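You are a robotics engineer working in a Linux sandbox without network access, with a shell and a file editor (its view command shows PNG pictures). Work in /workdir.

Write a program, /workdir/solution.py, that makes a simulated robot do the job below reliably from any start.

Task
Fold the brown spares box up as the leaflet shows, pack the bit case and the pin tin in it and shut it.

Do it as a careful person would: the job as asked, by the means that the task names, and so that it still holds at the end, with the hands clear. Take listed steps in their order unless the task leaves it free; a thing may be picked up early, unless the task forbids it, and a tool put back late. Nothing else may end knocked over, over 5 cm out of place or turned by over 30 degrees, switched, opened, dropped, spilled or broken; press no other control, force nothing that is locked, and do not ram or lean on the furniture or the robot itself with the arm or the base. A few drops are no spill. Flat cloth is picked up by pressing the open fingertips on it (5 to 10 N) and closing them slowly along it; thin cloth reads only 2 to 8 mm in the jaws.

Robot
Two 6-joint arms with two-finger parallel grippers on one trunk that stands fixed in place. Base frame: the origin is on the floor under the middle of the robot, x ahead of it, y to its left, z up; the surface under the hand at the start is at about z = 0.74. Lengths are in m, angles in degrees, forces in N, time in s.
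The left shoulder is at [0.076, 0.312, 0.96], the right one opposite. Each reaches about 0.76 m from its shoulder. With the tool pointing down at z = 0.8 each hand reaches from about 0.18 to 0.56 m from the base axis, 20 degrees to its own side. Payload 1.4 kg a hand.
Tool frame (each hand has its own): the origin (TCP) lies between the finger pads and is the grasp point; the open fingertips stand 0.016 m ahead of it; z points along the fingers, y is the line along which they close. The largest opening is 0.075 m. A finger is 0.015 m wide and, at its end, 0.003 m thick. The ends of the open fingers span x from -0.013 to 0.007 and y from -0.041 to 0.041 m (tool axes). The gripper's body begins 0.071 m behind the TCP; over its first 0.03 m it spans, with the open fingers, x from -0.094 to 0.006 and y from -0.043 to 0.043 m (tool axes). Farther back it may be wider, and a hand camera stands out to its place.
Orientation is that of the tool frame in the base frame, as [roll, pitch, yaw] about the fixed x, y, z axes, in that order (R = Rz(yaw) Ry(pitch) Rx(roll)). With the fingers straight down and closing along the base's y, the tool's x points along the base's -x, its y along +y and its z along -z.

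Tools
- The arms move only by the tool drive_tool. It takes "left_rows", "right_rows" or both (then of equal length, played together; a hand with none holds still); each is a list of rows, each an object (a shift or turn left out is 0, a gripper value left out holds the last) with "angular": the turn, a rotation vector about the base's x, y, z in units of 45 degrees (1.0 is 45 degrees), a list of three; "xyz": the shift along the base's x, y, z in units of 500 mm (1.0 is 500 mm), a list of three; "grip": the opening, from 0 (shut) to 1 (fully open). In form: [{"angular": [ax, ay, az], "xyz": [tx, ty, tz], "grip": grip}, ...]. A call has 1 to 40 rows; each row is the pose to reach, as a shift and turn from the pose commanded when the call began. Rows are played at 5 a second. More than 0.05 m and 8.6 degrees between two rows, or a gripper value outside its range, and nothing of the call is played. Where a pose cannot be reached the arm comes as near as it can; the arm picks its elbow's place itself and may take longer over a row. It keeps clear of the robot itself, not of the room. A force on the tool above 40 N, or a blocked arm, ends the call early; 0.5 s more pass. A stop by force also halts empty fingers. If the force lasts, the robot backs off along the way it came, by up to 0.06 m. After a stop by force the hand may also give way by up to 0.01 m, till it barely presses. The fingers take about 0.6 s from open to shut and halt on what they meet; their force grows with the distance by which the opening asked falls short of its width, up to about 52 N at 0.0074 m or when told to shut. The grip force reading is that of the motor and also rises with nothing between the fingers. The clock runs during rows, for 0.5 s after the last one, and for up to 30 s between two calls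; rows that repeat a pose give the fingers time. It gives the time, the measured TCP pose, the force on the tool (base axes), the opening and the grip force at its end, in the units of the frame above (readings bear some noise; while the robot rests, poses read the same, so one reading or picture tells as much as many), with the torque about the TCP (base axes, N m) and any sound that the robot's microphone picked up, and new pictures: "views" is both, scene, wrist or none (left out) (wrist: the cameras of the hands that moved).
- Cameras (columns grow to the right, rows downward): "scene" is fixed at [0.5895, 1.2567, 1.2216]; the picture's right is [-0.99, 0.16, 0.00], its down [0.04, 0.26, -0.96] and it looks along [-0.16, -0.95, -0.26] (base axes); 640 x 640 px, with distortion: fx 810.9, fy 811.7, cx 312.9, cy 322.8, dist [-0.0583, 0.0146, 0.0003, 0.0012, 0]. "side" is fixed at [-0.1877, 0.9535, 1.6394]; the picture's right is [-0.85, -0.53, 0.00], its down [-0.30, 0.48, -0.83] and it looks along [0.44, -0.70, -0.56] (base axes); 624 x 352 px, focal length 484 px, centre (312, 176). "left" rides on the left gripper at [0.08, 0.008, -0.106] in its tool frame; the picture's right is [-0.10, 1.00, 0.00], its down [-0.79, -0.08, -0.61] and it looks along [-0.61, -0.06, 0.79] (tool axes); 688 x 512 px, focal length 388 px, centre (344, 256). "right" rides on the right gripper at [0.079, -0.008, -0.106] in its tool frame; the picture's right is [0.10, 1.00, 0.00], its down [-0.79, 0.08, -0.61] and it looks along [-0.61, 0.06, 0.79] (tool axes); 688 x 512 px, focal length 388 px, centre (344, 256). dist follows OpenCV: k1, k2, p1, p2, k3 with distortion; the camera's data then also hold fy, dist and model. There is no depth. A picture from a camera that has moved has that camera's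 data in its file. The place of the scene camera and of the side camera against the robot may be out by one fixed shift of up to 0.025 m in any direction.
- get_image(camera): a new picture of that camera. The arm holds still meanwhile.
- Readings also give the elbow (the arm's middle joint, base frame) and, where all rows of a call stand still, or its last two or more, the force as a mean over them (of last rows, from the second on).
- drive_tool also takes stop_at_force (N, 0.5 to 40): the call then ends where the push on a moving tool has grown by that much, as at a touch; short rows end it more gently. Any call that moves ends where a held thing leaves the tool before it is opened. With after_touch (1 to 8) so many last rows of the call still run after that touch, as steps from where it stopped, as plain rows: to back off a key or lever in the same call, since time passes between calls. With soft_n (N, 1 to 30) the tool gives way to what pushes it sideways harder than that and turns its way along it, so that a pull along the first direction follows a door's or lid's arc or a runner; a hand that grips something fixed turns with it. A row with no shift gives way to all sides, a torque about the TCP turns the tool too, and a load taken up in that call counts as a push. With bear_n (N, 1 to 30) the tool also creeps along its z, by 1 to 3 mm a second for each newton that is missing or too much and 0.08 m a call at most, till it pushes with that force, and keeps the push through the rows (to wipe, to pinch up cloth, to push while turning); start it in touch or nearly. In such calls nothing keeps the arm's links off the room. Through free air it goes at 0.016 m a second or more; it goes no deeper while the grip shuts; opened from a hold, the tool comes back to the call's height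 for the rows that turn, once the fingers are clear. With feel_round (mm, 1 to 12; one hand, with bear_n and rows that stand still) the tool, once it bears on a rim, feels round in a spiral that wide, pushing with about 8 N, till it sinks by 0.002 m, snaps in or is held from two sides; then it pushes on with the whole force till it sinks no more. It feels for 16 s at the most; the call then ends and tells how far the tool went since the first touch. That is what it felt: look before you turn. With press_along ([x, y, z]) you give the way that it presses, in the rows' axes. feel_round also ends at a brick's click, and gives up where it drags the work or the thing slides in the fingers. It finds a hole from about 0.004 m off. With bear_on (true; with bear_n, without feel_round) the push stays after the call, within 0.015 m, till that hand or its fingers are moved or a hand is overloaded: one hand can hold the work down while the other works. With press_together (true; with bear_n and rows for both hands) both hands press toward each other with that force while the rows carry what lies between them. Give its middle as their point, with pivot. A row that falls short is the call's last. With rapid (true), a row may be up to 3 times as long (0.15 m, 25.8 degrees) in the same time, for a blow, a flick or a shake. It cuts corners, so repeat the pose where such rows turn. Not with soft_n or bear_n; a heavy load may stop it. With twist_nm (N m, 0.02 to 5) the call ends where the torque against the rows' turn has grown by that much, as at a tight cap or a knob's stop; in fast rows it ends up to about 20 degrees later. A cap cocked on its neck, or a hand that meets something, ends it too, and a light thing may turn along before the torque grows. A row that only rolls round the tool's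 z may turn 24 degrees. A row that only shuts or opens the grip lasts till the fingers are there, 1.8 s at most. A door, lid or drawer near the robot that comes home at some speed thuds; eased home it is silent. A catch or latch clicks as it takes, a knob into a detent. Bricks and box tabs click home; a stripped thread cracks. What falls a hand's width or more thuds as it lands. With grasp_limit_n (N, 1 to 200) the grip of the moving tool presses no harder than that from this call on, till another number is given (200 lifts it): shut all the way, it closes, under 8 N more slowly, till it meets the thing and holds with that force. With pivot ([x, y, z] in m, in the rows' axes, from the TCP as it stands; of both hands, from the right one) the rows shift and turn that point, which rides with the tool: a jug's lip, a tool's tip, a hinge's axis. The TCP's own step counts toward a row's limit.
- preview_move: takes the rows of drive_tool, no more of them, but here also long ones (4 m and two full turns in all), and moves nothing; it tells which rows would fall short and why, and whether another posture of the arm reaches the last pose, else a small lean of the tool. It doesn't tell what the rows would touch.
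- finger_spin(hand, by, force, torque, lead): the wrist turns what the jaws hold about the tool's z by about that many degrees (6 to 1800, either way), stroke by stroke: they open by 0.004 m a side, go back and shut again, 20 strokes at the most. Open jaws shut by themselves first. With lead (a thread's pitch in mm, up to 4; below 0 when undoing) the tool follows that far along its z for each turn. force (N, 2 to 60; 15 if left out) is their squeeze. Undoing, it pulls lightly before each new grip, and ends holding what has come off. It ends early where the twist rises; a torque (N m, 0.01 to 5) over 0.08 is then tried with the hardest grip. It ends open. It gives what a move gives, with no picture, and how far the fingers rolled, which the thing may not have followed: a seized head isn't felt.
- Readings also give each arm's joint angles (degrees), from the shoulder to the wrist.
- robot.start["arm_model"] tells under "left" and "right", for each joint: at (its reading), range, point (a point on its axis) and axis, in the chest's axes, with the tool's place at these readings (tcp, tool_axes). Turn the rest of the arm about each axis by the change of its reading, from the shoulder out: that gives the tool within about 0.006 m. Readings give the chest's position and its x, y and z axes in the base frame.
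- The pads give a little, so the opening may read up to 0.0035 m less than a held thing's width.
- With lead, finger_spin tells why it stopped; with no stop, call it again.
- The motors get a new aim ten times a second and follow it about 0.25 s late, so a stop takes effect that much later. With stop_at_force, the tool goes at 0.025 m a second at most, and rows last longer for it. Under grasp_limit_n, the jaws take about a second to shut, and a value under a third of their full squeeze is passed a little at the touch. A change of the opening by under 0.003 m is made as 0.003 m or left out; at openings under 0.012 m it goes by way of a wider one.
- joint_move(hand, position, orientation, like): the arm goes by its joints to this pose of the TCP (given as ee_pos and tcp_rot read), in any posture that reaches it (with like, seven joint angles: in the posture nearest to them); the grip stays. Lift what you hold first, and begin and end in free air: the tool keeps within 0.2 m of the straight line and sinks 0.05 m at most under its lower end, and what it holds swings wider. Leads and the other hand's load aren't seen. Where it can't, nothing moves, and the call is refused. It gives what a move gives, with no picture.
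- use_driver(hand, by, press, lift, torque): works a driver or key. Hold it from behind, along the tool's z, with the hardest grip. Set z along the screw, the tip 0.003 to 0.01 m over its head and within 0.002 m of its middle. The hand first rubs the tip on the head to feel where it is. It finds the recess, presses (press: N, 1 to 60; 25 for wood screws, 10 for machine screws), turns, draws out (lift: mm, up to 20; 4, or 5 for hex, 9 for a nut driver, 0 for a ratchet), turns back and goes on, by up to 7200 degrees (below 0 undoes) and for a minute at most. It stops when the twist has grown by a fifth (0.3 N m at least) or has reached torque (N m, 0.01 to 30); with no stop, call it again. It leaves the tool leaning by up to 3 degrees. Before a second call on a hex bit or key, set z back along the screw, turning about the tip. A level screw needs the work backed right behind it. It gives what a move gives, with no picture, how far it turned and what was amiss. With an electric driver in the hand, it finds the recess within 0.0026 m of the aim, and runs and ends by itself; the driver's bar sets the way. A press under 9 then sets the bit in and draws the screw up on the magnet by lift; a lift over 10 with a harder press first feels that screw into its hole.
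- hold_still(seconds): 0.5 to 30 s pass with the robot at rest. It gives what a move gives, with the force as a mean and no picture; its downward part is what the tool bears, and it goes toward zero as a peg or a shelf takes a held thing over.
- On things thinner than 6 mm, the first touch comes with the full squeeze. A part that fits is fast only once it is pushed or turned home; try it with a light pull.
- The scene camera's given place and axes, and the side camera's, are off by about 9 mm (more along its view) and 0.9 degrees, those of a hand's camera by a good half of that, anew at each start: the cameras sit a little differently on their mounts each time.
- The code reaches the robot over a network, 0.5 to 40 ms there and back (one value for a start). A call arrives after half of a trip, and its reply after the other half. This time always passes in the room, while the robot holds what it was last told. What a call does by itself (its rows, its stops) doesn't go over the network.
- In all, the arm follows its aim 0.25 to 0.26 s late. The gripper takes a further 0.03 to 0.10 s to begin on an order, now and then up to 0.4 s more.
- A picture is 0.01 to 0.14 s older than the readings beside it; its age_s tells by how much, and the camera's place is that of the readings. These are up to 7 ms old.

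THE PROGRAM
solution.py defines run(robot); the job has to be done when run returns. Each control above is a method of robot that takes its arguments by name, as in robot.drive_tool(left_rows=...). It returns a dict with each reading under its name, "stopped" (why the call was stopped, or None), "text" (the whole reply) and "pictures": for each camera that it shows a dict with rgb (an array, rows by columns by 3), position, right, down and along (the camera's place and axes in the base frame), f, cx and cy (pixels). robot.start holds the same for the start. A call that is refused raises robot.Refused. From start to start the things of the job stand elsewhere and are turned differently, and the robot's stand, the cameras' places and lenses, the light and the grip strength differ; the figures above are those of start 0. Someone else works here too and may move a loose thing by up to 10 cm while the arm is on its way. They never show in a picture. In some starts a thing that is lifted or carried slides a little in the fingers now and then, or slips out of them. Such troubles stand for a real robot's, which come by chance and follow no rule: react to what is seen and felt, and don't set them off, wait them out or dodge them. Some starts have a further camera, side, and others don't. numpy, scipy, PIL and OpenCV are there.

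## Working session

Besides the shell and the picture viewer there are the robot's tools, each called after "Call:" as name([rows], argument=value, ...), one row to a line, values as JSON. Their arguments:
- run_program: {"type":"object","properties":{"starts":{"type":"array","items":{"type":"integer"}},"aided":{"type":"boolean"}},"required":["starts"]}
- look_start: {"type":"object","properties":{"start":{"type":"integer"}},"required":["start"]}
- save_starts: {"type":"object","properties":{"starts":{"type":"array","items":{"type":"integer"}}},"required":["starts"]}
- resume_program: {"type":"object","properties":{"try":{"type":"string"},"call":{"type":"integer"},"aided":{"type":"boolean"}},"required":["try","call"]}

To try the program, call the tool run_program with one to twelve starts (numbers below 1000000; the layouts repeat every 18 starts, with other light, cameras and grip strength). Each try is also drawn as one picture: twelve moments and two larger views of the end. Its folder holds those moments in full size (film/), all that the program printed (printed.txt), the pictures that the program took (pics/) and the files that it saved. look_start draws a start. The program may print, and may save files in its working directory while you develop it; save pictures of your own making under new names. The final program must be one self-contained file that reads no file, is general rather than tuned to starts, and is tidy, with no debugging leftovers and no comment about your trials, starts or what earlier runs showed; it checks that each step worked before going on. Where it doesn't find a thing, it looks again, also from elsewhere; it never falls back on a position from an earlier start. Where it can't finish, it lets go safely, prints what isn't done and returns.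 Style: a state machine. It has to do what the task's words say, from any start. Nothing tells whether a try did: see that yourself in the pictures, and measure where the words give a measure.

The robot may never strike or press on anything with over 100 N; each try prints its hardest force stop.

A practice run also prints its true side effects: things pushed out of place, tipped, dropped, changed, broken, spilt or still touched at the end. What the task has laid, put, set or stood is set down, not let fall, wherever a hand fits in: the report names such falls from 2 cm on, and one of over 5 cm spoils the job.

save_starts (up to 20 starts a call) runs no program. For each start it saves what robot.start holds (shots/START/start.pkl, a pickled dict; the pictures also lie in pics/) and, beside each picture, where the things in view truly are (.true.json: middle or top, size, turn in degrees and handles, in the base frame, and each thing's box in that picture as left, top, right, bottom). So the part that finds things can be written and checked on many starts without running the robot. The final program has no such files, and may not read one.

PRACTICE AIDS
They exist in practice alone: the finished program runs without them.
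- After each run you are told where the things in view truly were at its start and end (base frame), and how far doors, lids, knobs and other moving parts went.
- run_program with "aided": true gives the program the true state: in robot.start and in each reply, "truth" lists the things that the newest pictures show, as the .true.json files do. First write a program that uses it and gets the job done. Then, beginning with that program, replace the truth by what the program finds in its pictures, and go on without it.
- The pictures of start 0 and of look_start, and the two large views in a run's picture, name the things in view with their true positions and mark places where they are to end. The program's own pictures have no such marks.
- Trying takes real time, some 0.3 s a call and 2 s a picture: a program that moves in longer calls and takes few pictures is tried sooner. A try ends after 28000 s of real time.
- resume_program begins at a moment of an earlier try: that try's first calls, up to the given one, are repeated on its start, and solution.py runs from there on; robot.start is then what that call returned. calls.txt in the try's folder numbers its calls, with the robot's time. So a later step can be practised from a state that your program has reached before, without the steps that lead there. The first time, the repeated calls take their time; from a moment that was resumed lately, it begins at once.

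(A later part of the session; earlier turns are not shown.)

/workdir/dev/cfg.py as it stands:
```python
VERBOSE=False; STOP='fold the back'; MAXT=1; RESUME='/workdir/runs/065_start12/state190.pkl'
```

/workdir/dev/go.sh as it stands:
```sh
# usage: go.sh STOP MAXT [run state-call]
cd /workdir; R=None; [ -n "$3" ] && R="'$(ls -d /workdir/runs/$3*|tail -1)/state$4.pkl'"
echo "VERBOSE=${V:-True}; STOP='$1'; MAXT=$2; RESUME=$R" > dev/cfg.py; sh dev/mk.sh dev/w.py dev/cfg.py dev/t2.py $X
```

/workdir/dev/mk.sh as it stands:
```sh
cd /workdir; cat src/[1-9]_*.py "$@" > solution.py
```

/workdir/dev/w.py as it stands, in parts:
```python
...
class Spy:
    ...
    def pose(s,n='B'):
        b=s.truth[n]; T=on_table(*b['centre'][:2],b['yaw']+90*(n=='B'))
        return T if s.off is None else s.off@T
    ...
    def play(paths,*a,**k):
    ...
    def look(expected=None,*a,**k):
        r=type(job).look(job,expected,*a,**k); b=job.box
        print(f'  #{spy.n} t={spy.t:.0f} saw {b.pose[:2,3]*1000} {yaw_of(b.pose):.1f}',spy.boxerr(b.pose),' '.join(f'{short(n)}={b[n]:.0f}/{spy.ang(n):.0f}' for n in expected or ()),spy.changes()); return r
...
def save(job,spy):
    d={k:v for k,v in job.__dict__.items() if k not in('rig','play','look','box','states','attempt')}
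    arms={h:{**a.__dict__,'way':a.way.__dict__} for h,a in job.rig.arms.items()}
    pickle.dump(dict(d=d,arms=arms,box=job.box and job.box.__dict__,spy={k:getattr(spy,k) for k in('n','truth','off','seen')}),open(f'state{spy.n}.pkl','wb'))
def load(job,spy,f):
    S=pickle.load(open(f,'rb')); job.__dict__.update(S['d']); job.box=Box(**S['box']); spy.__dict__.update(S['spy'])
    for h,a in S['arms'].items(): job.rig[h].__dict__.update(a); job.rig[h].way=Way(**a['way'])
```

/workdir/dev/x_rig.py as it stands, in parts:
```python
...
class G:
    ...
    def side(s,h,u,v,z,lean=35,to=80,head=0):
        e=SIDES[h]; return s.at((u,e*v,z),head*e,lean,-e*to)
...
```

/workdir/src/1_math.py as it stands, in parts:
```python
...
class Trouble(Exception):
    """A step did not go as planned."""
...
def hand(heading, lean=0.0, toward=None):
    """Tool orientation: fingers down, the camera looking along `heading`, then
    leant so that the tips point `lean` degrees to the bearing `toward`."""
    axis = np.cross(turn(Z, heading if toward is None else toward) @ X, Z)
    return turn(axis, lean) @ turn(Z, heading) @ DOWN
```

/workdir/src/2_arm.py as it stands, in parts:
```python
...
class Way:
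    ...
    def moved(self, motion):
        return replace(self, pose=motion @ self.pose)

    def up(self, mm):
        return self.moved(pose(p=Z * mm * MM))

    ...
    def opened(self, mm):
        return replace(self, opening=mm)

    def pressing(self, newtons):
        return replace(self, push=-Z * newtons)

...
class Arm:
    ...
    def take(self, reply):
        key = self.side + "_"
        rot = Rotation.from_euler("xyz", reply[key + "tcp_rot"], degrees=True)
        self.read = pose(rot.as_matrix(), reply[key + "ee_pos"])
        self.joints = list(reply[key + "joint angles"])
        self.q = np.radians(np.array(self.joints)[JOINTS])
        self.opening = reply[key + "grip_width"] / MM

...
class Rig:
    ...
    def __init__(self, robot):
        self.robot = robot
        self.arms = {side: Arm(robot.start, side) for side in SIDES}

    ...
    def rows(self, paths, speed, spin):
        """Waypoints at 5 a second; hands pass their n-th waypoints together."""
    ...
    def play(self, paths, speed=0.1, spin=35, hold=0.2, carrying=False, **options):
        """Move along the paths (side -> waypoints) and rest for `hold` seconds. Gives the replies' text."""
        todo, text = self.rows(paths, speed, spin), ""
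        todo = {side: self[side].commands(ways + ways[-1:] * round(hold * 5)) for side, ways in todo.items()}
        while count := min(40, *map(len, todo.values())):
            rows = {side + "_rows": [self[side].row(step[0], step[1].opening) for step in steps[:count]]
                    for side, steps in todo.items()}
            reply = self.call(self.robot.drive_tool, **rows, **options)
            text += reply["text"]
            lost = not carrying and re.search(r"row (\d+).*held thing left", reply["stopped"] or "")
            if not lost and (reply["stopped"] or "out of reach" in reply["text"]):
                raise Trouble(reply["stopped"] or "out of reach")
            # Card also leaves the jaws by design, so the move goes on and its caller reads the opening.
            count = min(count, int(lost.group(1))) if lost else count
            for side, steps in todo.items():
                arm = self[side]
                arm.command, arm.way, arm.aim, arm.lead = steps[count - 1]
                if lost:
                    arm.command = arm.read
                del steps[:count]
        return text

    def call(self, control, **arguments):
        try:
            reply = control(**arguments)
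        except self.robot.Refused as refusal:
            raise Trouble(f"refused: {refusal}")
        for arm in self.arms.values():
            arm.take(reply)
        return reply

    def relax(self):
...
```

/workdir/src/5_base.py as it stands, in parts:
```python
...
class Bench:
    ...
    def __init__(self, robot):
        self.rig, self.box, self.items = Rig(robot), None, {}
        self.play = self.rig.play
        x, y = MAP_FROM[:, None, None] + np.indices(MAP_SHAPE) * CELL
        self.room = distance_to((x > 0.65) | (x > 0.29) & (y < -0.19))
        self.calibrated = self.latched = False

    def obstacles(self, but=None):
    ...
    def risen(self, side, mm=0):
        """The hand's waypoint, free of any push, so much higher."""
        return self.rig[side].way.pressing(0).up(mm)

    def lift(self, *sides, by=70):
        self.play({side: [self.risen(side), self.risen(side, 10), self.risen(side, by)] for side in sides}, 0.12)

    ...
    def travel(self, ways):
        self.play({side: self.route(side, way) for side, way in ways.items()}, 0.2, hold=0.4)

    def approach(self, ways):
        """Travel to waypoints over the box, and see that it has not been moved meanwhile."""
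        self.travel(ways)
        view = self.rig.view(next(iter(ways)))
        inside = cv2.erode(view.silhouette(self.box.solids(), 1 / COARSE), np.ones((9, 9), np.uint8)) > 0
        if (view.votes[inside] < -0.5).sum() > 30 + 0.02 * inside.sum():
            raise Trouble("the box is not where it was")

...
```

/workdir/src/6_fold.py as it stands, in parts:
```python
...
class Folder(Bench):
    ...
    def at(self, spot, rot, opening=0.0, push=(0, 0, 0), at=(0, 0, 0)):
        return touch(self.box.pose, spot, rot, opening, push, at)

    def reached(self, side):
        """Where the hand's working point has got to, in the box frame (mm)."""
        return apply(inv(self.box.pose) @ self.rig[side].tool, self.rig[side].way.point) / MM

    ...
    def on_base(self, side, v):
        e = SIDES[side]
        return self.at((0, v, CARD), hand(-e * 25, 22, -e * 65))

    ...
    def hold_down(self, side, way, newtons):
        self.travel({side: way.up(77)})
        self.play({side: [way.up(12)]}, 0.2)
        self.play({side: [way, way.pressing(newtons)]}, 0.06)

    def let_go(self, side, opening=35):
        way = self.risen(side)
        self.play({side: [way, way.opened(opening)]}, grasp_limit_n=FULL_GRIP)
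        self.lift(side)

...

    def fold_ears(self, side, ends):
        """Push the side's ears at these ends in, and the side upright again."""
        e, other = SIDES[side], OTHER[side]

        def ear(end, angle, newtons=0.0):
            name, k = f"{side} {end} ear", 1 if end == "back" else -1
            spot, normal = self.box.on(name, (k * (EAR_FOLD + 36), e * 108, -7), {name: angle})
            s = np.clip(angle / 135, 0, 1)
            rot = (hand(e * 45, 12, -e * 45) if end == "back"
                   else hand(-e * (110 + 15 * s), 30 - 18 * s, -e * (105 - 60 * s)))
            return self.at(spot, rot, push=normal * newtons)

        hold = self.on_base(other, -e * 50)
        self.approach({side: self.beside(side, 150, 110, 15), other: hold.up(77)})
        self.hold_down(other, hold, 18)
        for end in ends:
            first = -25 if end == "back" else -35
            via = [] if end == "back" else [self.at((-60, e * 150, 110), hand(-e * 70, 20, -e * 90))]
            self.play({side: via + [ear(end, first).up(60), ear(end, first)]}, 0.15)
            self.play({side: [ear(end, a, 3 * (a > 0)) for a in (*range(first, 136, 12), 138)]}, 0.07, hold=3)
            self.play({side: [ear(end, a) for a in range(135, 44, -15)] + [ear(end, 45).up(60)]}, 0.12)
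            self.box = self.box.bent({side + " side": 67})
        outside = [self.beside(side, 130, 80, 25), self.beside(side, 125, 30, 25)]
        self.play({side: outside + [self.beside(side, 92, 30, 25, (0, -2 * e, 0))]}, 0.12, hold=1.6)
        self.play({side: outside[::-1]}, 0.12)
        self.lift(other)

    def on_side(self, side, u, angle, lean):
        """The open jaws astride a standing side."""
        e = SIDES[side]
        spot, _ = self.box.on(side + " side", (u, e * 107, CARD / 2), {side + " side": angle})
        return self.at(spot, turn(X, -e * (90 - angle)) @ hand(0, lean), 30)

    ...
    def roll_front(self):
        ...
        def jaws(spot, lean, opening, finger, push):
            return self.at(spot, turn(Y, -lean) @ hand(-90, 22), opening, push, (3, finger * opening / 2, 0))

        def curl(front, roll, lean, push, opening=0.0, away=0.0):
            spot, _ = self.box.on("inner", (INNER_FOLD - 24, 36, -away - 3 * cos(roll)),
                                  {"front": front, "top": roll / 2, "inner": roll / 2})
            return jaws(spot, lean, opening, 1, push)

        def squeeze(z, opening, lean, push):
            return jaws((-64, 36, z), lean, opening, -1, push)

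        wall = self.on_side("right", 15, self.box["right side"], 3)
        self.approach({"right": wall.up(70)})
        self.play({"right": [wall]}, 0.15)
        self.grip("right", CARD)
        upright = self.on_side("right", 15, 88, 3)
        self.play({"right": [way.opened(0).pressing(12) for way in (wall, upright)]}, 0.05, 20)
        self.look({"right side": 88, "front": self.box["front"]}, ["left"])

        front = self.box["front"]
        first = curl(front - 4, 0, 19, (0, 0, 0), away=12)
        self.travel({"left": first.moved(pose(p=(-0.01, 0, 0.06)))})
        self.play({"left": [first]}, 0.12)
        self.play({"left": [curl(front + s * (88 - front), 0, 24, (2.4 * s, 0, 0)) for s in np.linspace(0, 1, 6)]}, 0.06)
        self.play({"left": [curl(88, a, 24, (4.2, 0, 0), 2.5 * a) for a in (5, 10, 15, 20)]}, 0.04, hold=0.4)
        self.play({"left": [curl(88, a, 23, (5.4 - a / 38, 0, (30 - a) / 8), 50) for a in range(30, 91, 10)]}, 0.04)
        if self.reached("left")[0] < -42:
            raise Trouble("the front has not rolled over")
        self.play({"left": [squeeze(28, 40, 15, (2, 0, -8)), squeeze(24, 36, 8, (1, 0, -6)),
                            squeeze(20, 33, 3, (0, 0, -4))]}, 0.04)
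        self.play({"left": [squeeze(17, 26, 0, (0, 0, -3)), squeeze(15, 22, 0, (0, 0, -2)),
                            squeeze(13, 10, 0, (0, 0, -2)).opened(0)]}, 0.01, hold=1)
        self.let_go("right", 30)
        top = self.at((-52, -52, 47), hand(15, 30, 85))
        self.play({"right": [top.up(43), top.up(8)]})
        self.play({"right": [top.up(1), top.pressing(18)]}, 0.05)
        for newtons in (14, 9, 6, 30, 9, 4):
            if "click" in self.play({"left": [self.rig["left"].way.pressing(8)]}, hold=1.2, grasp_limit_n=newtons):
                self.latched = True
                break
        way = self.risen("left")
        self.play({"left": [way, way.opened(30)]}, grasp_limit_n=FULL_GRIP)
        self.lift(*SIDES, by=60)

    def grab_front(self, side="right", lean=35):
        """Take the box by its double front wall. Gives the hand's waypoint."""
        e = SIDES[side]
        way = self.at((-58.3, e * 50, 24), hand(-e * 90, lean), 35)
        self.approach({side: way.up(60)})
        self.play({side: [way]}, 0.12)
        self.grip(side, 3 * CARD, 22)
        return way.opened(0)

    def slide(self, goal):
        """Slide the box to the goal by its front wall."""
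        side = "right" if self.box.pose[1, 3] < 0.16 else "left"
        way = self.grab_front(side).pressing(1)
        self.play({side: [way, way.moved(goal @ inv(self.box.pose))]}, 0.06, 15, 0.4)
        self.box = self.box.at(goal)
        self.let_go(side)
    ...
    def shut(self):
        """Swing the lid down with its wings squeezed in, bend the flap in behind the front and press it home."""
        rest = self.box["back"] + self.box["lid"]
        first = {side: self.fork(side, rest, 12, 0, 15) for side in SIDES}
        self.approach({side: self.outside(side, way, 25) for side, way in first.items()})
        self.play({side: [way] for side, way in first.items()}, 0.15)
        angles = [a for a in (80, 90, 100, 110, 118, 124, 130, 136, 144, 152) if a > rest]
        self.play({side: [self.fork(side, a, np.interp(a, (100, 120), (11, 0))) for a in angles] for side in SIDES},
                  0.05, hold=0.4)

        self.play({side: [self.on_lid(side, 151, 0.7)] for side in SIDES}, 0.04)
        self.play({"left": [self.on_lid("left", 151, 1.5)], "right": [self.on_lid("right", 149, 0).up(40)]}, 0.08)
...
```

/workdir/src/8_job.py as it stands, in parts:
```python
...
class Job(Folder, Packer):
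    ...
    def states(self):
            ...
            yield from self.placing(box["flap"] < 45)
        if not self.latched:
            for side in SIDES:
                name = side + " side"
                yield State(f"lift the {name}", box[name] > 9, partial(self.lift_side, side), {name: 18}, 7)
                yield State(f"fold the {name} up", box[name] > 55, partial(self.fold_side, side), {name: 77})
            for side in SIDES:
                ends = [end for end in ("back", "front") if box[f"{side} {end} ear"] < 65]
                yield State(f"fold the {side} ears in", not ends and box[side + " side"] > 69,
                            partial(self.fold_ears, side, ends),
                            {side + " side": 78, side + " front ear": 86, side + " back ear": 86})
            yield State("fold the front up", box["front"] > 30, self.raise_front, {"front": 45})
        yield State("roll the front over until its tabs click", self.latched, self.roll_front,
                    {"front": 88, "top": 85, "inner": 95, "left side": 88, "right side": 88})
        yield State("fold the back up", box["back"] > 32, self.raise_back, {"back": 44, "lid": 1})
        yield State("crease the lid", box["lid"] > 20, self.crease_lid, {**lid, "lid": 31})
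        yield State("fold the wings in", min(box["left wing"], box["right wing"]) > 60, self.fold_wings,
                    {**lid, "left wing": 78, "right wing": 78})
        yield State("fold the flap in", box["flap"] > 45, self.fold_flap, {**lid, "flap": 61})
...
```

Call:
resume_program(try="069_start12", call=208, aided=true)

```text
start 12: the program ran to its end; ended at 451 s after 21 calls; force stops 0; side effects: spares front is still touched; spares roll is still touched; spares inner is still touched; picture: runs/071_start12/film.png
truly, at the start (base frame, m): brown spares box middle [0.295, 0.058, 0.741], turned -96.0 degrees; bit case middle [0.466, -0.145, 0.749], turned 157.0 degrees; brown spares box inside top [0.297, 0.058, 0.743], turned -96.0 degrees; pin tin middle [0.35, 0.321, 0.749], turned 86.0 degrees; box leaflet middle [0.427, -0.424, 0.873], turned -83.0 degrees; brown spares box left side middle [0.307, 0.17, 0.741], turned to 0.0 degrees (shut 90.0, open 0.0); brown spares box left back ear middle [0.389, 0.162, 0.741], turned to 0.0 degrees (shut 90.0, open 0.0); brown spares box left front ear middle [0.222, 0.179, 0.741], turned to -0.0 degrees (shut 90.0, open 0.0); brown spares box left lid wing middle [0.469, 0.143, 0.741], turned to 0.0 degrees (shut 90.0, open 0.0); brown spares box back wall middle [0.378, 0.049, 0.741], turned to -0.0 degrees (shut 90.0, open 0.0); brown spares box front wall middle [0.212, 0.066, 0.741], turned to -0.0 degrees (shut 90.0, open 0.0); brown spares box lid middle [0.456, 0.041, 0.741], turned to -0.0 degrees (shut 90.0, open 0.0); brown spares box wall top middle [0.188, 0.069, 0.741], turned to -0.0 degrees (shut 90.0, open 0.0); brown spares box inner wall middle [0.163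, 0.072, 0.741], turned to 0.0 degrees (shut 90.0, open 0.0); brown spares box lid flap middle [0.529, 0.034, 0.741], turned to 0.0 degrees (shut 90.0, open 0.0); brown spares box right side middle [0.284, -0.055, 0.741], turned to 0.0 degrees (shut 90.0, open 0.0)
truly, at the end (base frame, m): brown spares box middle [0.386, 0.088, 0.742], turned -90.0 degrees; bit case middle [0.466, -0.145, 0.749], turned 157.0 degrees; brown spares box inside top [0.388, 0.088, 0.743], turned -90.0 degrees; pin tin middle [0.341, 0.376, 0.749], turned 15.0 degrees; brown spares box left front ear middle [0.328, 0.154, 0.764], turned to 89.5 degrees (shut 90.0, open 0.0); brown spares box right front ear middle [0.327, 0.024, 0.764], turned to 89.5 degrees (shut 90.0, open 0.0); brown spares box inner wall middle [0.331, 0.089, 0.764], turned to 98.1 degrees (shut 90.0, open 0.0); brown spares box front wall middle [0.324, 0.089, 0.763], turned to 89.5 degrees (shut 90.0, open 0.0); brown spares box wall top middle [0.327, 0.089, 0.785], turned to 82.5 degrees (shut 90.0, open 0.0); brown spares box left side middle [0.386, 0.18, 0.764], turned to 88.7 degrees (shut 90.0, open 0.0); brown spares box right side middle [0.385, -0.004, 0.764], turned to 88.7 degrees (shut 90.0, open 0.0); brown spares box left back ear middle [0.448, 0.156, 0.764], turned to 82.2 degrees (shut 90.0, open 0.0); brown spares box right back ear middle [0.45, 0.02, 0.764], turned to 76.0 degrees (shut 90.0, open 0.0); brown spares box back wall middle [0.469, 0.088, 0.742], turned to -0.6 degrees (shut 90.0, open 0.0); brown spares box lid middle [0.547, 0.088, 0.742], turned to 0.1 degrees (shut 90.0, open 0.0); brown spares box left lid wing middle [0.551, 0.19, 0.742], turned to 0.0 degrees (shut 90.0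, open 0.0)
truly, parts that move: brown spares box left side turns from 90 (shut) to 0 (open) degrees: 0 at the start, 0 to 88.7 on the way, 88.7 at the end; brown spares box left back ear turns from 90 (shut) to 0 (open) degrees: 0 at the start, 0 to 82.3 on the way, 82.2 at the end; brown spares box left front ear turns from 90 (shut) to 0 (open) degrees: -0 at the start, -0 to 89.6 on the way, 89.5 at the end; brown spares box left lid wing turns from 90 (shut) to 0 (open) degrees: 0 at the start, 0 to 0 on the way, 0 at the end; brown spares box back wall turns from 90 (shut) to 0 (open) degrees: -0 at the start, -0.6 to -0 on the way, -0.6 at the end; brown spares box front wall turns from 90 (shut) to 0 (open) degrees: -0 at the start, -0 to 90 on the way, 89.5 at the end; brown spares box lid turns from 90 (shut) to 0 (open) degrees: -0 at the start, -0.1 to 0.2 on the way, 0.1 at the end; brown spares box wall top turns from 90 (shut) to 0 (open) degrees: -0 at the start, -0 to 82.5 on the way, 82.5 at the end
(22,) {} 0.0218 0.5 85.6 77.8 False
(16.5, 11, 5.5, 0) {} 0.0086 52.8 108.8 71.4 False
(8,) {} 0.0086 51.9 108.7 71.5 False
(14,) {} 0.0144 0.1 100.1 78.8 False
(0,) {} 0.0086 54.3 100.5 80.1 False
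(5,) {} 0.009 28.7 100.4 80.1 False
(8,) {} 0.0094 7.3 100.3 80.2 False
(14,) {} 0.0144 0.1 98.3 80.6 True
(0,) {} 0.0086 53.9 99.6 80.9 False
(8,) {} 0.0094 9.1 99.5 80.9 False
(14,) {} 0.0144 0.1 97.8 81.1 False
(0,) {} 0.0086 54.0 99.1 81.5 False
(2, 4, 6, 8) {} 0.0094 7.1 99.0 81.5 False
(14,) {} 0.0144 0.0 97.4 81.6 False
(0,) {'grasp_limit_n': 30} 0.009 30.3 98.6 82.0 False
(0,) {'grasp_limit_n': 15} 0.009 30.0 98.6 82.0 False
(4,) {} 0.009 30.4 98.6 82.0 False
(0,) {'grasp_limit_n': 200} 0.009 29.9 98.6 82.0 False
(22,) {'grasp_limit_n': 200} 0.0218 0.0 96.8 82.1 False
(16.5, 11, 5.5, 0) {'grasp_limit_n': 200} 0.0086 53.3 98.1 82.5 False
(8,) {} 0.0094 9.4 98.1 82.5 False
```

```bash
cd /workdir; python3 - <<'E'
p='src/6_fold.py'; s=open(p).read()
old=s[s.index('        front = self.box["front"]\n        first = curl'):s.index('    def grab_front')]
new='''        front = self.box["front"]
        angles = np.linspace(front, 88, 6)
        if self.box["top"] + self.box["inner"] < 50:
            first = curl(front - 4, 0, 19, (0, 0, 0), away=12)
            moves = ([curl(a, 0, 24, (2.4 * (a - front) / (88 - front), 0, 0)) for a in angles],
                     [curl(88, a, 24, (3.8, 0, 0), 2.5 * a) for a in (5, 10, 15, 20)],
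                     [curl(88, a, 23, (4.9 - a / 36, 0, (30 - a) / 8), 50) for a in range(30, 91, 10)])
        else:
            first = cup(front, 10)
            moves = ([cup(a) for a in angles],)
        self.travel({"left": first.moved(pose(p=(-0.01, 0, 0.06)))})
        self.play({"left": [first]}, 0.12)
        for path in moves:
            self.play({"left": path}, 0.05, hold=0.4)
        if self.reached("left")[0] < -42:
            raise Trouble("the front has not rolled over")
        self.play({"left": [squeeze(28, 40, 15, (2, 0, -8)), squeeze(24, 36, 8, (1, 0, -6)),
                            squeeze(20, 33, 3, (0, 0, -4))]}, 0.04)
        self.play({"left": [squeeze(17, 26, 0, (0, 0, -3)), squeeze(15, 22, 0, (0, 0, -2)),
                            squeeze(13, 10, 0, (0, 0, -2)).opened(0)]}, 0.01, hold=1)
        self.let_go("right", 30)
        self.seat_tabs()

    def seat_tabs(self):
        """Press on the rolled wall while the left hand squeezes and eases it, until the tabs click."""
        top, squeezing = self.at((-52, -52, 47), hand(15, 30, 85)), self.rig["left"].way.pressing(3)
        self.play({"right": [top.up(43), top.up(8)]})
        self.play({"right": [top.up(1), top.pressing(20)]}, 0.05)
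        for newtons in (22, 24, 26, 28, 28):
            self.play({"left": [squeezing.opened(14)]}, hold=0.6)
            self.play({"right": [top.pressing(newtons)]})
            if self.latched:
                break
            self.play({"left": [squeezing]}, hold=0.8)
        self.play({"right": [top.pressing(30)]}, hold=1)
        way = self.risen("left")
        self.play({"left": [way, way.opened(30 if self.latched else 60)]})
        self.lift(*SIDES, by=60)

'''
s=s.replace(old,new)
s=s.replace('''        def squeeze(z, opening, lean, push):''','''        def cup(front, away=0.0):
            """The jaws round a front that is rolled already, but not latched."""
            spot, normal = self.box.on("front", (-FOLD - 33, 36, -away), {"front": front})
            way = jaws(spot, np.interp(front, (50, 88), (36, 22)), np.interp(front, (50, 88), (72, 52)), -1,
                       normal * max(0, front - 52) / 10)
            return replace(way, point=way.point * (1, -1, 1))

        def squeeze(z, opening, lean, push):''')
s=s.replace('''        self.look({"right side": 88, "front": self.box["front"]}, ["left"])''','''        self.look({"right side": 88, "front": self.box["front"]}, ["left"])''')
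open(p,'w').write(s)
p='src/2_arm.py'; s=open(p).read()
s=s.replace('''        self.robot = robot
        self.arms''','''        self.robot, self.clicks = robot, 0
        self.arms''')
s=s.replace('''        for arm in self.arms.values():
            arm.take(reply)
''','''        for arm in self.arms.values():
            arm.take(reply)
        self.clicks += "click" in reply["text"]
''')
s=s.replace(''' and rest for `hold` seconds. Gives the replies' text."""
        todo, text = self.rows(paths, speed, spin), ""
''',''' and rest for `hold` seconds."""
        todo = self.rows(paths, speed, spin)
''').replace('''            text += reply["text"]
''','').replace('''                del steps[:count]
        return text
''','''                del steps[:count]
''')
open(p,'w').write(s)
p='src/5_base.py'; s=open(p).read()
s=s.replace('''        self.calibrated = self.latched = False
''','''        self.calibrated = False

    @property
    def latched(self):
        """Whether the front's tabs have been heard to click."""
        return self.rig.clicks > 0
''')
open(p,'w').write(s)
p='dev/w.py'; s=open(p).read()
s=s.replace("box=job.box and job.box.__dict__,","box=job.box and job.box.__dict__,clicks=job.rig.clicks,").replace("job.__dict__.update(S['d']);","job.__dict__.update(S['d']); job.rig.clicks=S.get('clicks',0);")
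open(p,'w').write(s)
E
grep -n "latched\|text" dev/dry2.py | cut -c1-220; V=False sh dev/go.sh 'pack the' 1 065 190
```

```text
(no output)
```

Call:
resume_program(try="065_start12", call=190, aided=true)

```text
start 12: the program ran to its end; ended at 588 s after 97 calls; force stops 0; side effects: none; picture: runs/072_start12/film.png
truly, at the start (base frame, m): brown spares box middle [0.295, 0.058, 0.741], turned -96.0 degrees; bit case middle [0.466, -0.145, 0.749], turned 157.0 degrees; brown spares box inside top [0.297, 0.058, 0.743], turned -96.0 degrees; pin tin middle [0.35, 0.321, 0.749], turned 86.0 degrees; box leaflet middle [0.427, -0.424, 0.873], turned -83.0 degrees; brown spares box left side middle [0.307, 0.17, 0.741], turned to 0.0 degrees (shut 90.0, open 0.0); brown spares box left back ear middle [0.389, 0.162, 0.741], turned to 0.0 degrees (shut 90.0, open 0.0); brown spares box left front ear middle [0.222, 0.179, 0.741], turned to -0.0 degrees (shut 90.0, open 0.0); brown spares box left lid wing middle [0.469, 0.143, 0.741], turned to 0.0 degrees (shut 90.0, open 0.0); brown spares box back wall middle [0.378, 0.049, 0.741], turned to -0.0 degrees (shut 90.0, open 0.0); brown spares box front wall middle [0.212, 0.066, 0.741], turned to -0.0 degrees (shut 90.0, open 0.0); brown spares box lid middle [0.456, 0.041, 0.741], turned to -0.0 degrees (shut 90.0, open 0.0); brown spares box wall top middle [0.188, 0.069, 0.741], turned to -0.0 degrees (shut 90.0, open 0.0); brown spares box inner wall middle [0.163, 0.072, 0.741], turned to 0.0 degrees (shut 90.0, open 0.0); brown spares box lid flap middle [0.529, 0.034, 0.741], turned to 0.0 degrees (shut 90.0, open 0.0); brown spares box right side middle [0.284, -0.055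, 0.741], turned to 0.0 degrees (shut 90.0, open 0.0)
truly, at the end (base frame, m): brown spares box middle [0.329, 0.086, 0.741], turned -81.0 degrees; bit case middle [0.466, -0.145, 0.749], turned 157.0 degrees; brown spares box inside top [0.33, 0.086, 0.743], turned -81.0 degrees; pin tin middle [0.341, 0.376, 0.749], turned 15.0 degrees; box leaflet middle [0.427, -0.424, 0.873], turned -83.0 degrees; brown spares box left side middle [0.314, 0.177, 0.763], turned to 88.5 degrees (shut 90.0, open 0.0); brown spares box left lid wing middle [0.444, 0.208, 0.798], turned to 1.4 degrees (shut 90.0, open 0.0); brown spares box left back ear middle [0.379, 0.163, 0.763], turned to 82.1 degrees (shut 90.0, open 0.0); brown spares box wall top middle [0.271, 0.077, 0.785], turned to 76.1 degrees (shut 90.0, open 0.0); brown spares box inner wall middle [0.274, 0.078, 0.765], turned to 102.7 degrees (shut 90.0, open 0.0); brown spares box front wall middle [0.267, 0.076, 0.763], turned to 89.5 degrees (shut 90.0, open 0.0); brown spares box lid flap middle [0.494, 0.112, 0.86], turned to 0.8 degrees (shut 90.0, open 0.0); brown spares box lid middle [0.459, 0.107, 0.796], turned to 54.8 degrees (shut 90.0, open 0.0); brown spares box back wall middle [0.411, 0.099, 0.744], turned to 6.1 degrees (shut 90.0, open 0.0); brown spares box right side middle [0.343, -0.005, 0.763], turned to 88.5 degrees (shut 90.0, open 0.0); brown spares box right back ear middle [0.402, 0.029, 0.763], turned to 76.2 degrees (shut 90.0, open 0.0)
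truly, parts that move: brown spares box left side turns from 90 (shut) to 0 (open) degrees: 0 at the start, 0 to 88.7 on the way, 88.5 at the end; brown spares box left back ear turns from 90 (shut) to 0 (open) degrees: 0 at the start, 0 to 82.4 on the way, 82.1 at the end; brown spares box left front ear turns from 90 (shut) to 0 (open) degrees: -0 at the start, -0 to 98.8 on the way, 89.5 at the end; brown spares box left lid wing turns from 90 (shut) to 0 (open) degrees: 0 at the start, 0 to 5.3 on the way, 1.4 at the end; brown spares box back wall turns from 90 (shut) to 0 (open) degrees: -0 at the start, -0.7 to 8.4 on the way, 6.1 at the end; brown spares box front wall turns from 90 (shut) to 0 (open) degrees: -0 at the start, -0 to 91.2 on the way, 89.5 at the end; brown spares box lid turns from 90 (shut) to 0 (open) degrees: -0 at the start, -0.1 to 103.6 on the way, 54.8 at the end; brown spares box wall top turns from 90 (shut) to 0 (open) degrees: -0 at the start, -0 to 81.8 on the way, 76.1 at the end
calls 287 real 320 troubles 0 Not done: fold the back up; fold the wings in; fold the flap in; pack the bit case; pack the pin tin; shut the lid
```

```bash
cd /workdir; cat $(ls -d runs/*|tail -1)/log.txt | cut -c1-170
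```

```text
== #190 t=382 real=0 bc [ 457.7 -152.6] err[ 0.8 -2.8] -2 pt [345.6 370.2] err[-1.4  1.6] -0
roll the front over until its tabs click
  #194 rs=84 box[-1 2 0]
  #195 r [ 13.7 -92.2  14.1] F[-2 -1 11] w2.0/54 rs=88 box[-1 2 0]
   refine 211 0.99
  #197 t=392 saw [386.   78.2] -3.5 box[0 -1 -0] rs=92/88 front=53/50 
  #200 l [-64.3  36.2  77.2] F[-2  0  0] w0.0/38 fw=87 iw=2 lfe=89 box[0 -1 -0] t1
  #201 l [-47.8  36.3  83. ] F[-2  2  1] w50.3/0 fw=91 iw=9 lfe=92 rfe=95 wt=10 box[2 -0 -1]
  #202 l [-24.3  36.5  58.2] F[0 1 5] w50.7/1 iw=26 lfe=99 ls=80 rfe=105 wt=45 box[2 -0 -1]
  #203 l [-58.9  36.   22.6] F[0 1 4] w33.1/1 iw=48 lfe=94 ls=88 rfe=94 wt=82 box[2 -0 -1]
  #204 l [-60.   34.8  20.9] F[-1  1  8] w8.6/54 iw=111 lfe=90 rfe=90 wt=69 box[2 -0 -1]
  #205 wt=71 box[2 -0 -1] t1
  #206 iw=109 box[2 -0 -1] t1
  #208 r [-55.4 -55.5  43.9] F[ 0  1 19] w0.0/41  box[3 -0 -0] t1
  #209 >> None ['heard: click, click']
  #209 l [-62.   35.6  11.3] F[0 1 0] w14.4/0 iw=98 wt=81 box[2 -0 -0] t1
  #210 r [-56.  -56.2  42. ] F[ 0 -1 23] w0.0/41  box[2 -0 -0] t1
  #211 r [-58.6 -58.2  36.5] F[ 1  1 26] w0.0/41  box[2 -0 -0] t1
   refine 406 0.99
  #216 t=429 saw [389.6  79.1] -4.2 box[-2 -2 1] front=89/89 top=85/81 inner=95/98 ls=91/89 rs=93/89 
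== #216 t=429 real=71 bc [ 459.3 -150.5] err[ 0.3 -5.3] -1 pt [345.6 370.2] err[-1.4  1.6] -0
put the box in place
  #220 iw=99 box[-4 -2 -0]
  #221 r [-100.5  -57.3   23.7] F[0 0 0] w9.0/35  box[-52 0 11]
   refine 422 0.89
  #226 t=443 saw [338.4  82.3] 6.2 box[-1 1 0]  
== #226 t=443 real=90 bc [ 459.3 -150.5] err[ 0.3 -5.3] -1 pt [345.6 370.2] err[-1.4  1.6] -0
fold the back up
  #234 l [163.7 106.   15.5] F[ 1  1 -1] w74.9/1 r [-61.4 -52.3  20.9] F[-1  0 12] w9.4/21 bw=8 llw=4 l=4 box[-2 -1 0] t1
  #235 l [ 46.6 110.3  95.8] F[ 2  1 -1] w74.9/1 l=104 rbe=78 box[-7 2 2] t1
  #236 llw=2 rbe=76 box[-7 2 2]
  #237 wt=78 box[-6 1 2]
   refine 324 0.93
  #241 t=478 saw [334.3  82.2] 7.4 box[-2 0 1] back=4/7 lid=58/104 
== #241 t=478 real=143 bc [ 456.2 -152.7] err[ 2.2 -2. ] -1 pt [345.6 370.2] err[-1.4  1.6] -0
fold the back up
  #245 bw=7 iw=102 box[-2 1 -0]
  #246 l=53 box[-2 1 1]
  #249 l [164.7 105.2  18.1] F[ 0  0 -1] w74.9/0 r [-61.7 -52.4  21.6] F[-1  1 11] w9.0/33 l=58 box[-3 0 -0]
  #250 l [ 38.4 103.1  96. ] F[0 0 0] w74.9/0 l=55 box[-3 0 -0]
   refine 316 0.96
  #256 t=512 saw [334.   81.2] 7.3 box[-2 1 0] back=4/6 lid=57/55 
== #256 t=512 real=197 bc [ 456.2 -152.7] err[ 2.2 -2. ] -1 pt [345.6 370.2] err[-1.4  1.6] -0
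fold the back up
  #264 l [165.6 106.3  17.8] F[ 1 -1 -1] w74.9/0 r [-62.6 -52.   21.5] F[-1  1 10] w9.0/19 l=58 box[-4 1 0]
  #265 l [ 38.  102.6  97.8] F[1 1 0] w74.9/0 l=55 box[-4 1 0]
  #267 wt=77 box[-4 -0 1]
   refine 334 0.96
  #271 t=547 saw [331.7  79.8] 7.4 box[-2 1 1] back=4/6 lid=58/55 
== #271 t=547 real=250 bc [ 456.7 -153.2] err[ 1.6 -1.8] -2 pt [345.6 370.2] err[-1.4  1.6] -0
fold the back up
  #275 iw=104 box[-3 1 -0]
  #279 l [165.3 105.5  17.9] F[ 2  0 -1] w74.9/0 r [-62.  -52.5  21.1] F[-1  1 12] w9.0/18 l=58 box[-4 -0 -0]
  #280 l [ 36.4 101.9  96.4] F[1 0 0] w74.9/0 l=56 box[-4 -0 -0]
   refine 329 0.93
  #286 t=582 saw [328.2  79. ] 6.8 box[-1 1 1] back=4/6 lid=58/56 
== #286 t=582 real=316 bc [ 456.  -152.7] err[ 2.4 -2. ] -2 pt [345.6 370.2] err[-1.4  1.6] -0
== #287 t=588 real=320 bc [ 456.  -152.7] err[ 2.4 -2. ] -2 pt [345.6 370.2] err[-1.4  1.6] -0
Not done: fold the back up; fold the wings in; fold the flap in; pack the bit case; pack the pin tin; shut the lid
```

```bash
cd /workdir; python3 - <<'E'
p='src/6_fold.py'; s=open(p).read()
old=s[s.index('    def fold_ears'):s.index('    def on_side')]
new='''    def fold_ears(self, side, ends):
        """Push the side's ears at these ends round with the inner finger, and squeeze each against the side."""
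        e, other = SIDES[side], OTHER[side]

        def jaws(end, spot, outer, push=(0, 0, 0)):
            opening = max(0, outer - e * spot[1])
            return self.at(spot, hand(0, 6 if end == "back" else -6), opening, push, (0, -e * opening / 2, 0))

        def ear(end, angle, newtons=0.0):
            name, k = f"{side} {end} ear", 1 if end == "back" else -1
            spot, normal = self.box.on(name, (k * (EAR_FOLD + 34), e * 108, -5), {name: angle, side + " side": 82})
            return jaws(end, spot, 117, normal * newtons)

        hold = self.on_base(other, -e * 50)
        self.approach({side: ear(ends[0], -45).up(70), other: hold.up(77)})
        self.hold_down(other, hold, 18)
        for end in ends:
            last, u = (135, 37) if end == "back" else (120, -45)
            self.play({side: [ear(end, -45).up(60), ear(end, -45)]}, 0.15)
            self.play({side: [ear(end, a, 1.5 * (a > 0)) for a in range(-45, last + 1, 15)]}, 0.06)
            self.play({side: [jaws(end, (u, e * 78, 18), 94)]}, 0.02, hold=3)
            self.play({side: [ear(end, a) for a in range(last, 59, -15)] + [ear(end, 60).up(60)]})
        self.lift(other)

'''
s=s.replace(old,new)
old=s[s.index('    def seat_tabs'):s.index('    def grab_front')]
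new='''    def press_top(self):
        """Press the right hand's fingertips on the rolled front."""
        top = self.at((-52, -52, 47), hand(15, 30, 85))
        self.play({"right": [top.up(43), top.up(8)]})
        self.play({"right": [top.up(1), top.pressing(18)]}, 0.05, hold=0.6)

    def seat_tabs(self):
        """Squeeze and ease the rolled front under the right hand's push, until its tabs click."""
        squeezing = self.rig["left"].way.pressing(3)
        self.press_top()
        for _ in range(5):
            self.play({"left": [squeezing.opened(14)]}, hold=1)
            if self.latched:
                break
            self.play({"left": [squeezing]}, hold=0.8)
        way = self.risen("left")
        self.play({"left": [way, way.opened(30 if self.latched else 60)]})
        self.lift(*SIDES, by=60)

'''
s=s.replace(old,new)
s=s.replace('''        rest = self.box["back"] + self.box["lid"]
        first =''','''        self.travel({"right": self.at((-52, -52, 110), hand(15, 30, 85))})
        self.press_top()
        self.lift("right", by=50)
        rest = self.box["back"] + self.box["lid"]
        first =''')
open(p,'w').write(s)
p='src/8_job.py'; s=open(p).read()
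s=s.replace('''not ends and box[side + " side"] > 69,
                            partial(self.fold_ears, side, ends),
                            {side + " side": 78, side + " front ear": 86, side + " back ear": 86})''','''not ends, partial(self.fold_ears, side, ends),
                            {side + " side": 78, side + " front ear": 88, side + " back ear": 88})''')
open(p,'w').write(s)
E
cat dev/dry2.py | cut -c1-240
```

```text
# kinematic dry run of the whole machine on a saved start
import sys,glob,json,pickle,time
exec(''.join(open(f).read() for f in sorted(glob.glob('/workdir/src/[1-9]_*.py'))))
np.set_printoptions(linewidth=200,suppress=True,precision=1)
def truth(s):
    T={}
    for f in glob.glob(f'/workdir/shots/{s}/pics/*.true.json'):
        for t in json.load(open(f))['things']: T[t['name']]=t
    return T
class R: pass
def dry(s,verbose=True,shift=None):
    r=R(); r.start=pickle.load(open(f'/workdir/shots/{s}/start.pkl','rb')); J=Job(r); T=truth(s)
    b=T['brown spares box']; J.box=Box(on_table(*b['centre'][:2],b['yaw']+90)); J.calibrated=True
    for n in ITEMS: J.items[n]=on_table(*T[n]['centre'][:2],T[n]['yaw']) if n in T else on_table(.45,.4)
    e=T.get('box leaflet',dict(centre=(.6,-.55),yaw=-90)); E=on_table(*e['centre'][:2],e['yaw']+90)
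    x,y=MAP_FROM[:,None,None]+np.indices(MAP_SHAPE)*CELL
    J.room=distance_to(footprint([apply(E,np.array(list(product((-.1,.3),(-.21,.21),(0,)))))])|(x>max(.65,max(w[0,3] for w in J.items.values())+.06)))
    easel=cKDTree(apply(E,np.array([(-.1+.58*z+d,y,z) for z in np.arange(0,.27,.01) for y in np.arange(-.21,.211,.01) for d in (0,.03,.06)])))
    for h in SIDES: J.rig[h].way=parked(h); J.rig[h].aim=J.rig[h].ik(parked(h).pose)[0]
    st={}; zone=[]; clock=[0]
    def low(k,v):
        if v<st.get(k,(9e9,))[0]: st[k]=(v,st['n'])
    def play(paths,speed=.1,spin=35,hold=.2,**k):
        st['n']=st.get('n',0)+1; rows=J.rig.rows(paths,speed,spin); n=len(next(iter(rows.values()))); clock[0]+=n/5+hold+.5
        for i in range(n):
            for h in paths:
                A=J.rig[h]; w=rows[h][i]; q,m=A.ik(w.pose,A.aim); A.way=w; A.aim=q if m>-60 else A.aim; low(h[0]+'m',m)
            if i%2 and i<n-1: continue
            P={h:J.rig[h].way.hull() for h in SIDES}
            low('gap',cKDTree(P['left']).query(P['right'])[0].min()*1e3)
            for h in paths:
                p=P[h]; low('easel',easel.query(p)[0].min()*1e3); lo=p[p[:,2]<PLATFORM[1]]
                if len(lo): low('deck',(lo[:,0].min()-PLATFORM[0])*1e3)
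                low('z',(p[:124,2].min()-TABLE)*1e3); low('wall',(0.65-p[:,0].max())*1e3)
                if st.get('fold'): zone.append(apply(inv(J.box.pose),p[p[:,2]<TABLE+.026]))
                if st.get('travel'): low('air',st['travel'].query(p)[0].min()*1e3)
        return 'click'
    J.play=J.rig.play=play
    def travel(ways):
        rt={h:J.route(h,w) for h,w in ways.items()}; st['vias']=st.get('vias',0)+sum(len(x)-2 for x in rt.values())
        play({h:x[:1] for h,x in rt.items()},.2,hold=-.5); st['n']-=1; st['travel']=J.obstacles(); play({h:x[1:] for h,x in rt.items()},.2); st['travel']=None
    J.travel=J.approach=travel
    def look(exp=None,sides=SIDES):
        J.box=J.box.bent(exp or {}); travel({h:next(J.lookouts(h)) for h in sides})
    J.look=look; J.sight=lambda *a:0
    J.grip=lambda h,*a:play({h:[J.rig[h].way.opened(0)]},hold=.6)
    def carry(name,h,ways):
        play({h:ways[:2]+[w.opened(45) for w in ways[2:]]+[ways[-1].up(70)]}); J.items[name]=ways[-1].pose@inv(ways[1].pose)@J.items[name]; J.items[name][2,3]=TABLE; st['did']='carry %s %s %.0f'%(h,J.items[name][:2,3]*1000,yaw_of(J.items[na
    def tow(name,h,ways):
        play({h:ways}); J.items[name]=ways[2].pose@inv(ways[1].pose)@J.items[name]; st['did']='tow %s %s'%(h,J.items[name][:2,3]*1000)
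    J.carry,J.tow=carry,tow
    for h in SIDES: J.rig[h].opening=69
    tries=Counter()
    while state:=next((x for x in J.states() if not x.done),None):
        tries[state.name]+=1; st.clear(); t0=time.time(); st['fold']=not state.name.startswith(('move','pack','put','shut'))
        if tries[state.name]>4: print('STUCK',state.name); break
        try: state.action(); look(state.angles)
        except Trouble as t: print(s,state.name,'TROUBLE',t); break
        if shift is not None and state.name.startswith('put'): J.box=J.box.at(J.box.pose@shift)
        bad=min(st.get('lm',(99,))[0],st.get('rm',(99,))[0])<1 or st['gap'][0]<15 or st['easel'][0]<15 or st.get('deck',(9,))[0]<0 or st.get('air',(9,))[0]<6
        if verbose or bad or 'did' in st: print(s,'!!'*int(bad),state.name[:24],st.get('did',''),' '.join('%s=%.0f#%d'%(k,*v) for k,v in sorted(st.items()) if isinstance(v,tuple) and v[0]<{'lm':12,'rm':12}.get(k,30)),'vias',st['vias'],'t%.0
    return np.vstack(zone+[np.zeros((1,3))])*1e3
if __name__=='__main__':
    for s in sys.argv[2:]:
        z=dry(int(s),sys.argv[1]=='v')
        if sys.argv[1]=='v': print(cv2.approxPolyDP(cv2.convexHull(z[:,:2].astype('f4')),6,True)[:,0].round().tolist())
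```

```bash
cd /workdir; sed -i 's/opening = max(0, outer - e \* spot\[1\])/opening = max(14, outer - e * spot[1])/' src/6_fold.py
python3 - <<'E'
p='dev/dry2.py'; s=open(p).read()
s=s.replace("        return 'click'\n","        J.rig.clicks+=any(w.opening==14 and w.push[2]==-3 for p in paths.values() for w in p)\n")
s=s.replace("J.look=look;","J.reached=lambda h:np.zeros(3); J.look=look;")
open(p,'w').write(s)
E
python3 dev/dry2.py v 12
```

```text
12  put the box in place  deck=9#3 rm=8#1 vias 1 t21 cpu0.4
12  move the pin tin out of  carry left [350. 370.] 14 rm=4#4 vias 4 t43 cpu0.4
12  lift the left side   vias 0 t63 cpu0.2
12  fold the left side up   vias 0 t87 cpu0.2
12  lift the right side   vias 0 t107 cpu0.2
12  fold the right side up  easel=19#3 vias 0 t131 cpu0.2
12  fold the left ears in   vias 0 t169 cpu0.3
12  fold the right ears in   vias 0 t207 cpu0.3
12  fold the front up  deck=8#2 lm=6#12 z=26#12 vias 0 t245 cpu0.3
12 !! roll the front over unti  air=29#6 deck=-6#7 gap=26#20 vias 0 t288 cpu0.3
12  put the box in place   vias 0 t300 cpu0.1
12  fold the back up  deck=27#8 vias 0 t331 cpu0.3
12 !! crease the lid  air=22#14 deck=-5#4 vias 0 t359 cpu0.2
12  fold the wings in  air=11#1 easel=15#1 lm=9#1 rm=8#1 vias 2 t406 cpu0.4
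12  fold the flap in  air=21#5 lm=3#8 vias 0 t437 cpu0.2
12 !! pack the bit case carry right [ 350. -110.] -147 deck=17#3 easel=10#3 vias 0 t453 cpu0.3
12  pack the bit case carry right [339.3  50.3] -173 deck=27#3 vias 0 t468 cpu0.3
12  pack the pin tin carry left [330.5 121.7] 7 deck=17#3 rm=8#4 vias 4 t489 cpu0.4
12 !! shut the lid  air=8#5 deck=6#15 easel=15#5 gap=30#19 lm=6#5 rm=-8#5 vias 3 t539 cpu0.5
[[204.0, 217.0], [175.0, 224.0], [-101.0, 203.0], [-123.0, 79.0], [-100.0, -120.0], [-85.0, -139.0], [-10.0, -174.0], [9.0, -174.0], [95.0, -126.0], [204.0, 182.0]]
```

```bash
cd /workdir; ls runs/064*/state*; V=False sh dev/go.sh 'pack the' 1 064 126
```

```text
runs/064_start12/state106.pkl
runs/064_start12/state116.pkl
runs/064_start12/state126.pkl
runs/064_start12/state143.pkl
runs/064_start12/state160.pkl
runs/064_start12/state171.pkl
runs/064_start12/state53.pkl
runs/064_start12/state66.pkl
runs/064_start12/state79.pkl
runs/064_start12/state89.pkl
```

Call:
resume_program(try="064_start12", call=126, aided=true)

```text
start 12: the program ran to its end; ended at 379 s after 69 calls; force stops 0; side effects: none; picture: runs/073_start12/film.png
truly, at the start (base frame, m): brown spares box middle [0.295, 0.058, 0.741], turned -96.0 degrees; bit case middle [0.466, -0.145, 0.749], turned 157.0 degrees; brown spares box inside top [0.297, 0.058, 0.743], turned -96.0 degrees; pin tin middle [0.35, 0.321, 0.749], turned 86.0 degrees; box leaflet middle [0.427, -0.424, 0.873], turned -83.0 degrees; brown spares box left side middle [0.307, 0.17, 0.741], turned to 0.0 degrees (shut 90.0, open 0.0); brown spares box left back ear middle [0.389, 0.162, 0.741], turned to 0.0 degrees (shut 90.0, open 0.0); brown spares box left front ear middle [0.222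, 0.179, 0.741], turned to -0.0 degrees (shut 90.0, open 0.0); brown spares box left lid wing middle [0.469, 0.143, 0.741], turned to 0.0 degrees (shut 90.0, open 0.0); brown spares box back wall middle [0.378, 0.049, 0.741], turned to -0.0 degrees (shut 90.0, open 0.0); brown spares box front wall middle [0.212, 0.066, 0.741], turned to -0.0 degrees (shut 90.0, open 0.0); brown spares box lid middle [0.456, 0.041, 0.741], turned to -0.0 degrees (shut 90.0, open 0.0); brown spares box wall top middle [0.188, 0.069, 0.741], turned to -0.0 degrees (shut 90.0, open 0.0); brown spares box inner wall middle [0.163, 0.072, 0.741], turned to 0.0 degrees (shut 90.0, open 0.0); brown spares box lid flap middle [0.529, 0.034, 0.741], turned to 0.0 degrees (shut 90.0, open 0.0); brown spares box right side middle [0.284, -0.055, 0.741], turned to 0.0 degrees (shut 90.0, open 0.0)
truly, at the end (base frame, m): brown spares box middle [0.375, 0.082, 0.741], turned -92.0 degrees; bit case middle [0.466, -0.145, 0.749], turned 157.0 degrees; brown spares box inside top [0.377, 0.082, 0.743], turned -92.0 degrees; pin tin middle [0.341, 0.376, 0.749], turned 15.0 degrees; box leaflet middle [0.427, -0.424, 0.873], turned -83.0 degrees; brown spares box left front ear middle [0.293, 0.18, 0.763], turned to 1.2 degrees (shut 90.0, open 0.0); brown spares box left side middle [0.378, 0.178, 0.763], turned to 77.8 degrees (shut 90.0, open 0.0); brown spares box inner wall middle [0.243, 0.086, 0.742], turned to 0.7 degrees (shut 90.0, open 0.0); brown spares box wall top middle [0.267, 0.086, 0.742], turned to -0.3 degrees (shut 90.0, open 0.0); brown spares box front wall middle [0.292, 0.085, 0.742], turned to 0.0 degrees (shut 90.0, open 0.0); brown spares box left back ear middle [0.461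, 0.176, 0.762], turned to -0.4 degrees (shut 90.0, open 0.0); brown spares box right front ear middle [0.287, -0.011, 0.762], turned to -0.9 degrees (shut 90.0, open 0.0); brown spares box right side middle [0.372, -0.013, 0.763], turned to 78.2 degrees (shut 90.0, open 0.0); brown spares box back wall middle [0.459, 0.08, 0.741], turned to 0.0 degrees (shut 90.0, open 0.0); brown spares box left lid wing middle [0.542, 0.18, 0.742], turned to 0.0 degrees (shut 90.0, open 0.0); brown spares box right back ear middle [0.455, -0.016, 0.762], turned to -0.9 degrees (shut 90.0, open 0.0)
truly, parts that move: brown spares box left side turns from 90 (shut) to 0 (open) degrees: 0 at the start, 0 to 134.9 on the way, 77.8 at the end; brown spares box left back ear turns from 90 (shut) to 0 (open) degrees: 0 at the start, -1.3 to 12.7 on the way, -0.4 at the end; brown spares box left front ear turns from 90 (shut) to 0 (open) degrees: -0 at the start, -1.4 to 5.7 on the way, 1.2 at the end; brown spares box left lid wing turns from 90 (shut) to 0 (open) degrees: 0 at the start, 0 to 0 on the way, 0 at the end; brown spares box back wall turns from 90 (shut) to 0 (open) degrees: -0 at the start, -1.7 to 0.4 on the way, 0 at the end; brown spares box front wall turns from 90 (shut) to 0 (open) degrees: -0 at the start, -0.9 to 0.6 on the way, 0 at the end; brown spares box lid turns from 90 (shut) to 0 (open) degrees: -0 at the start, -0.2 to 1.3 on the way, 0 at the end; brown spares box wall top turns from 90 (shut) to 0 (open) degrees: -0 at the start, -0.3 to -0 on the way, -0.3 at the end
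calls 195 real 220 troubles 0 Not done: fold the left ears in; fold the right ears in; fold the front up; roll the front over until its tabs click; fold the back up; crease the lid; fold the wings in; fold the flap in; pack the bi
```

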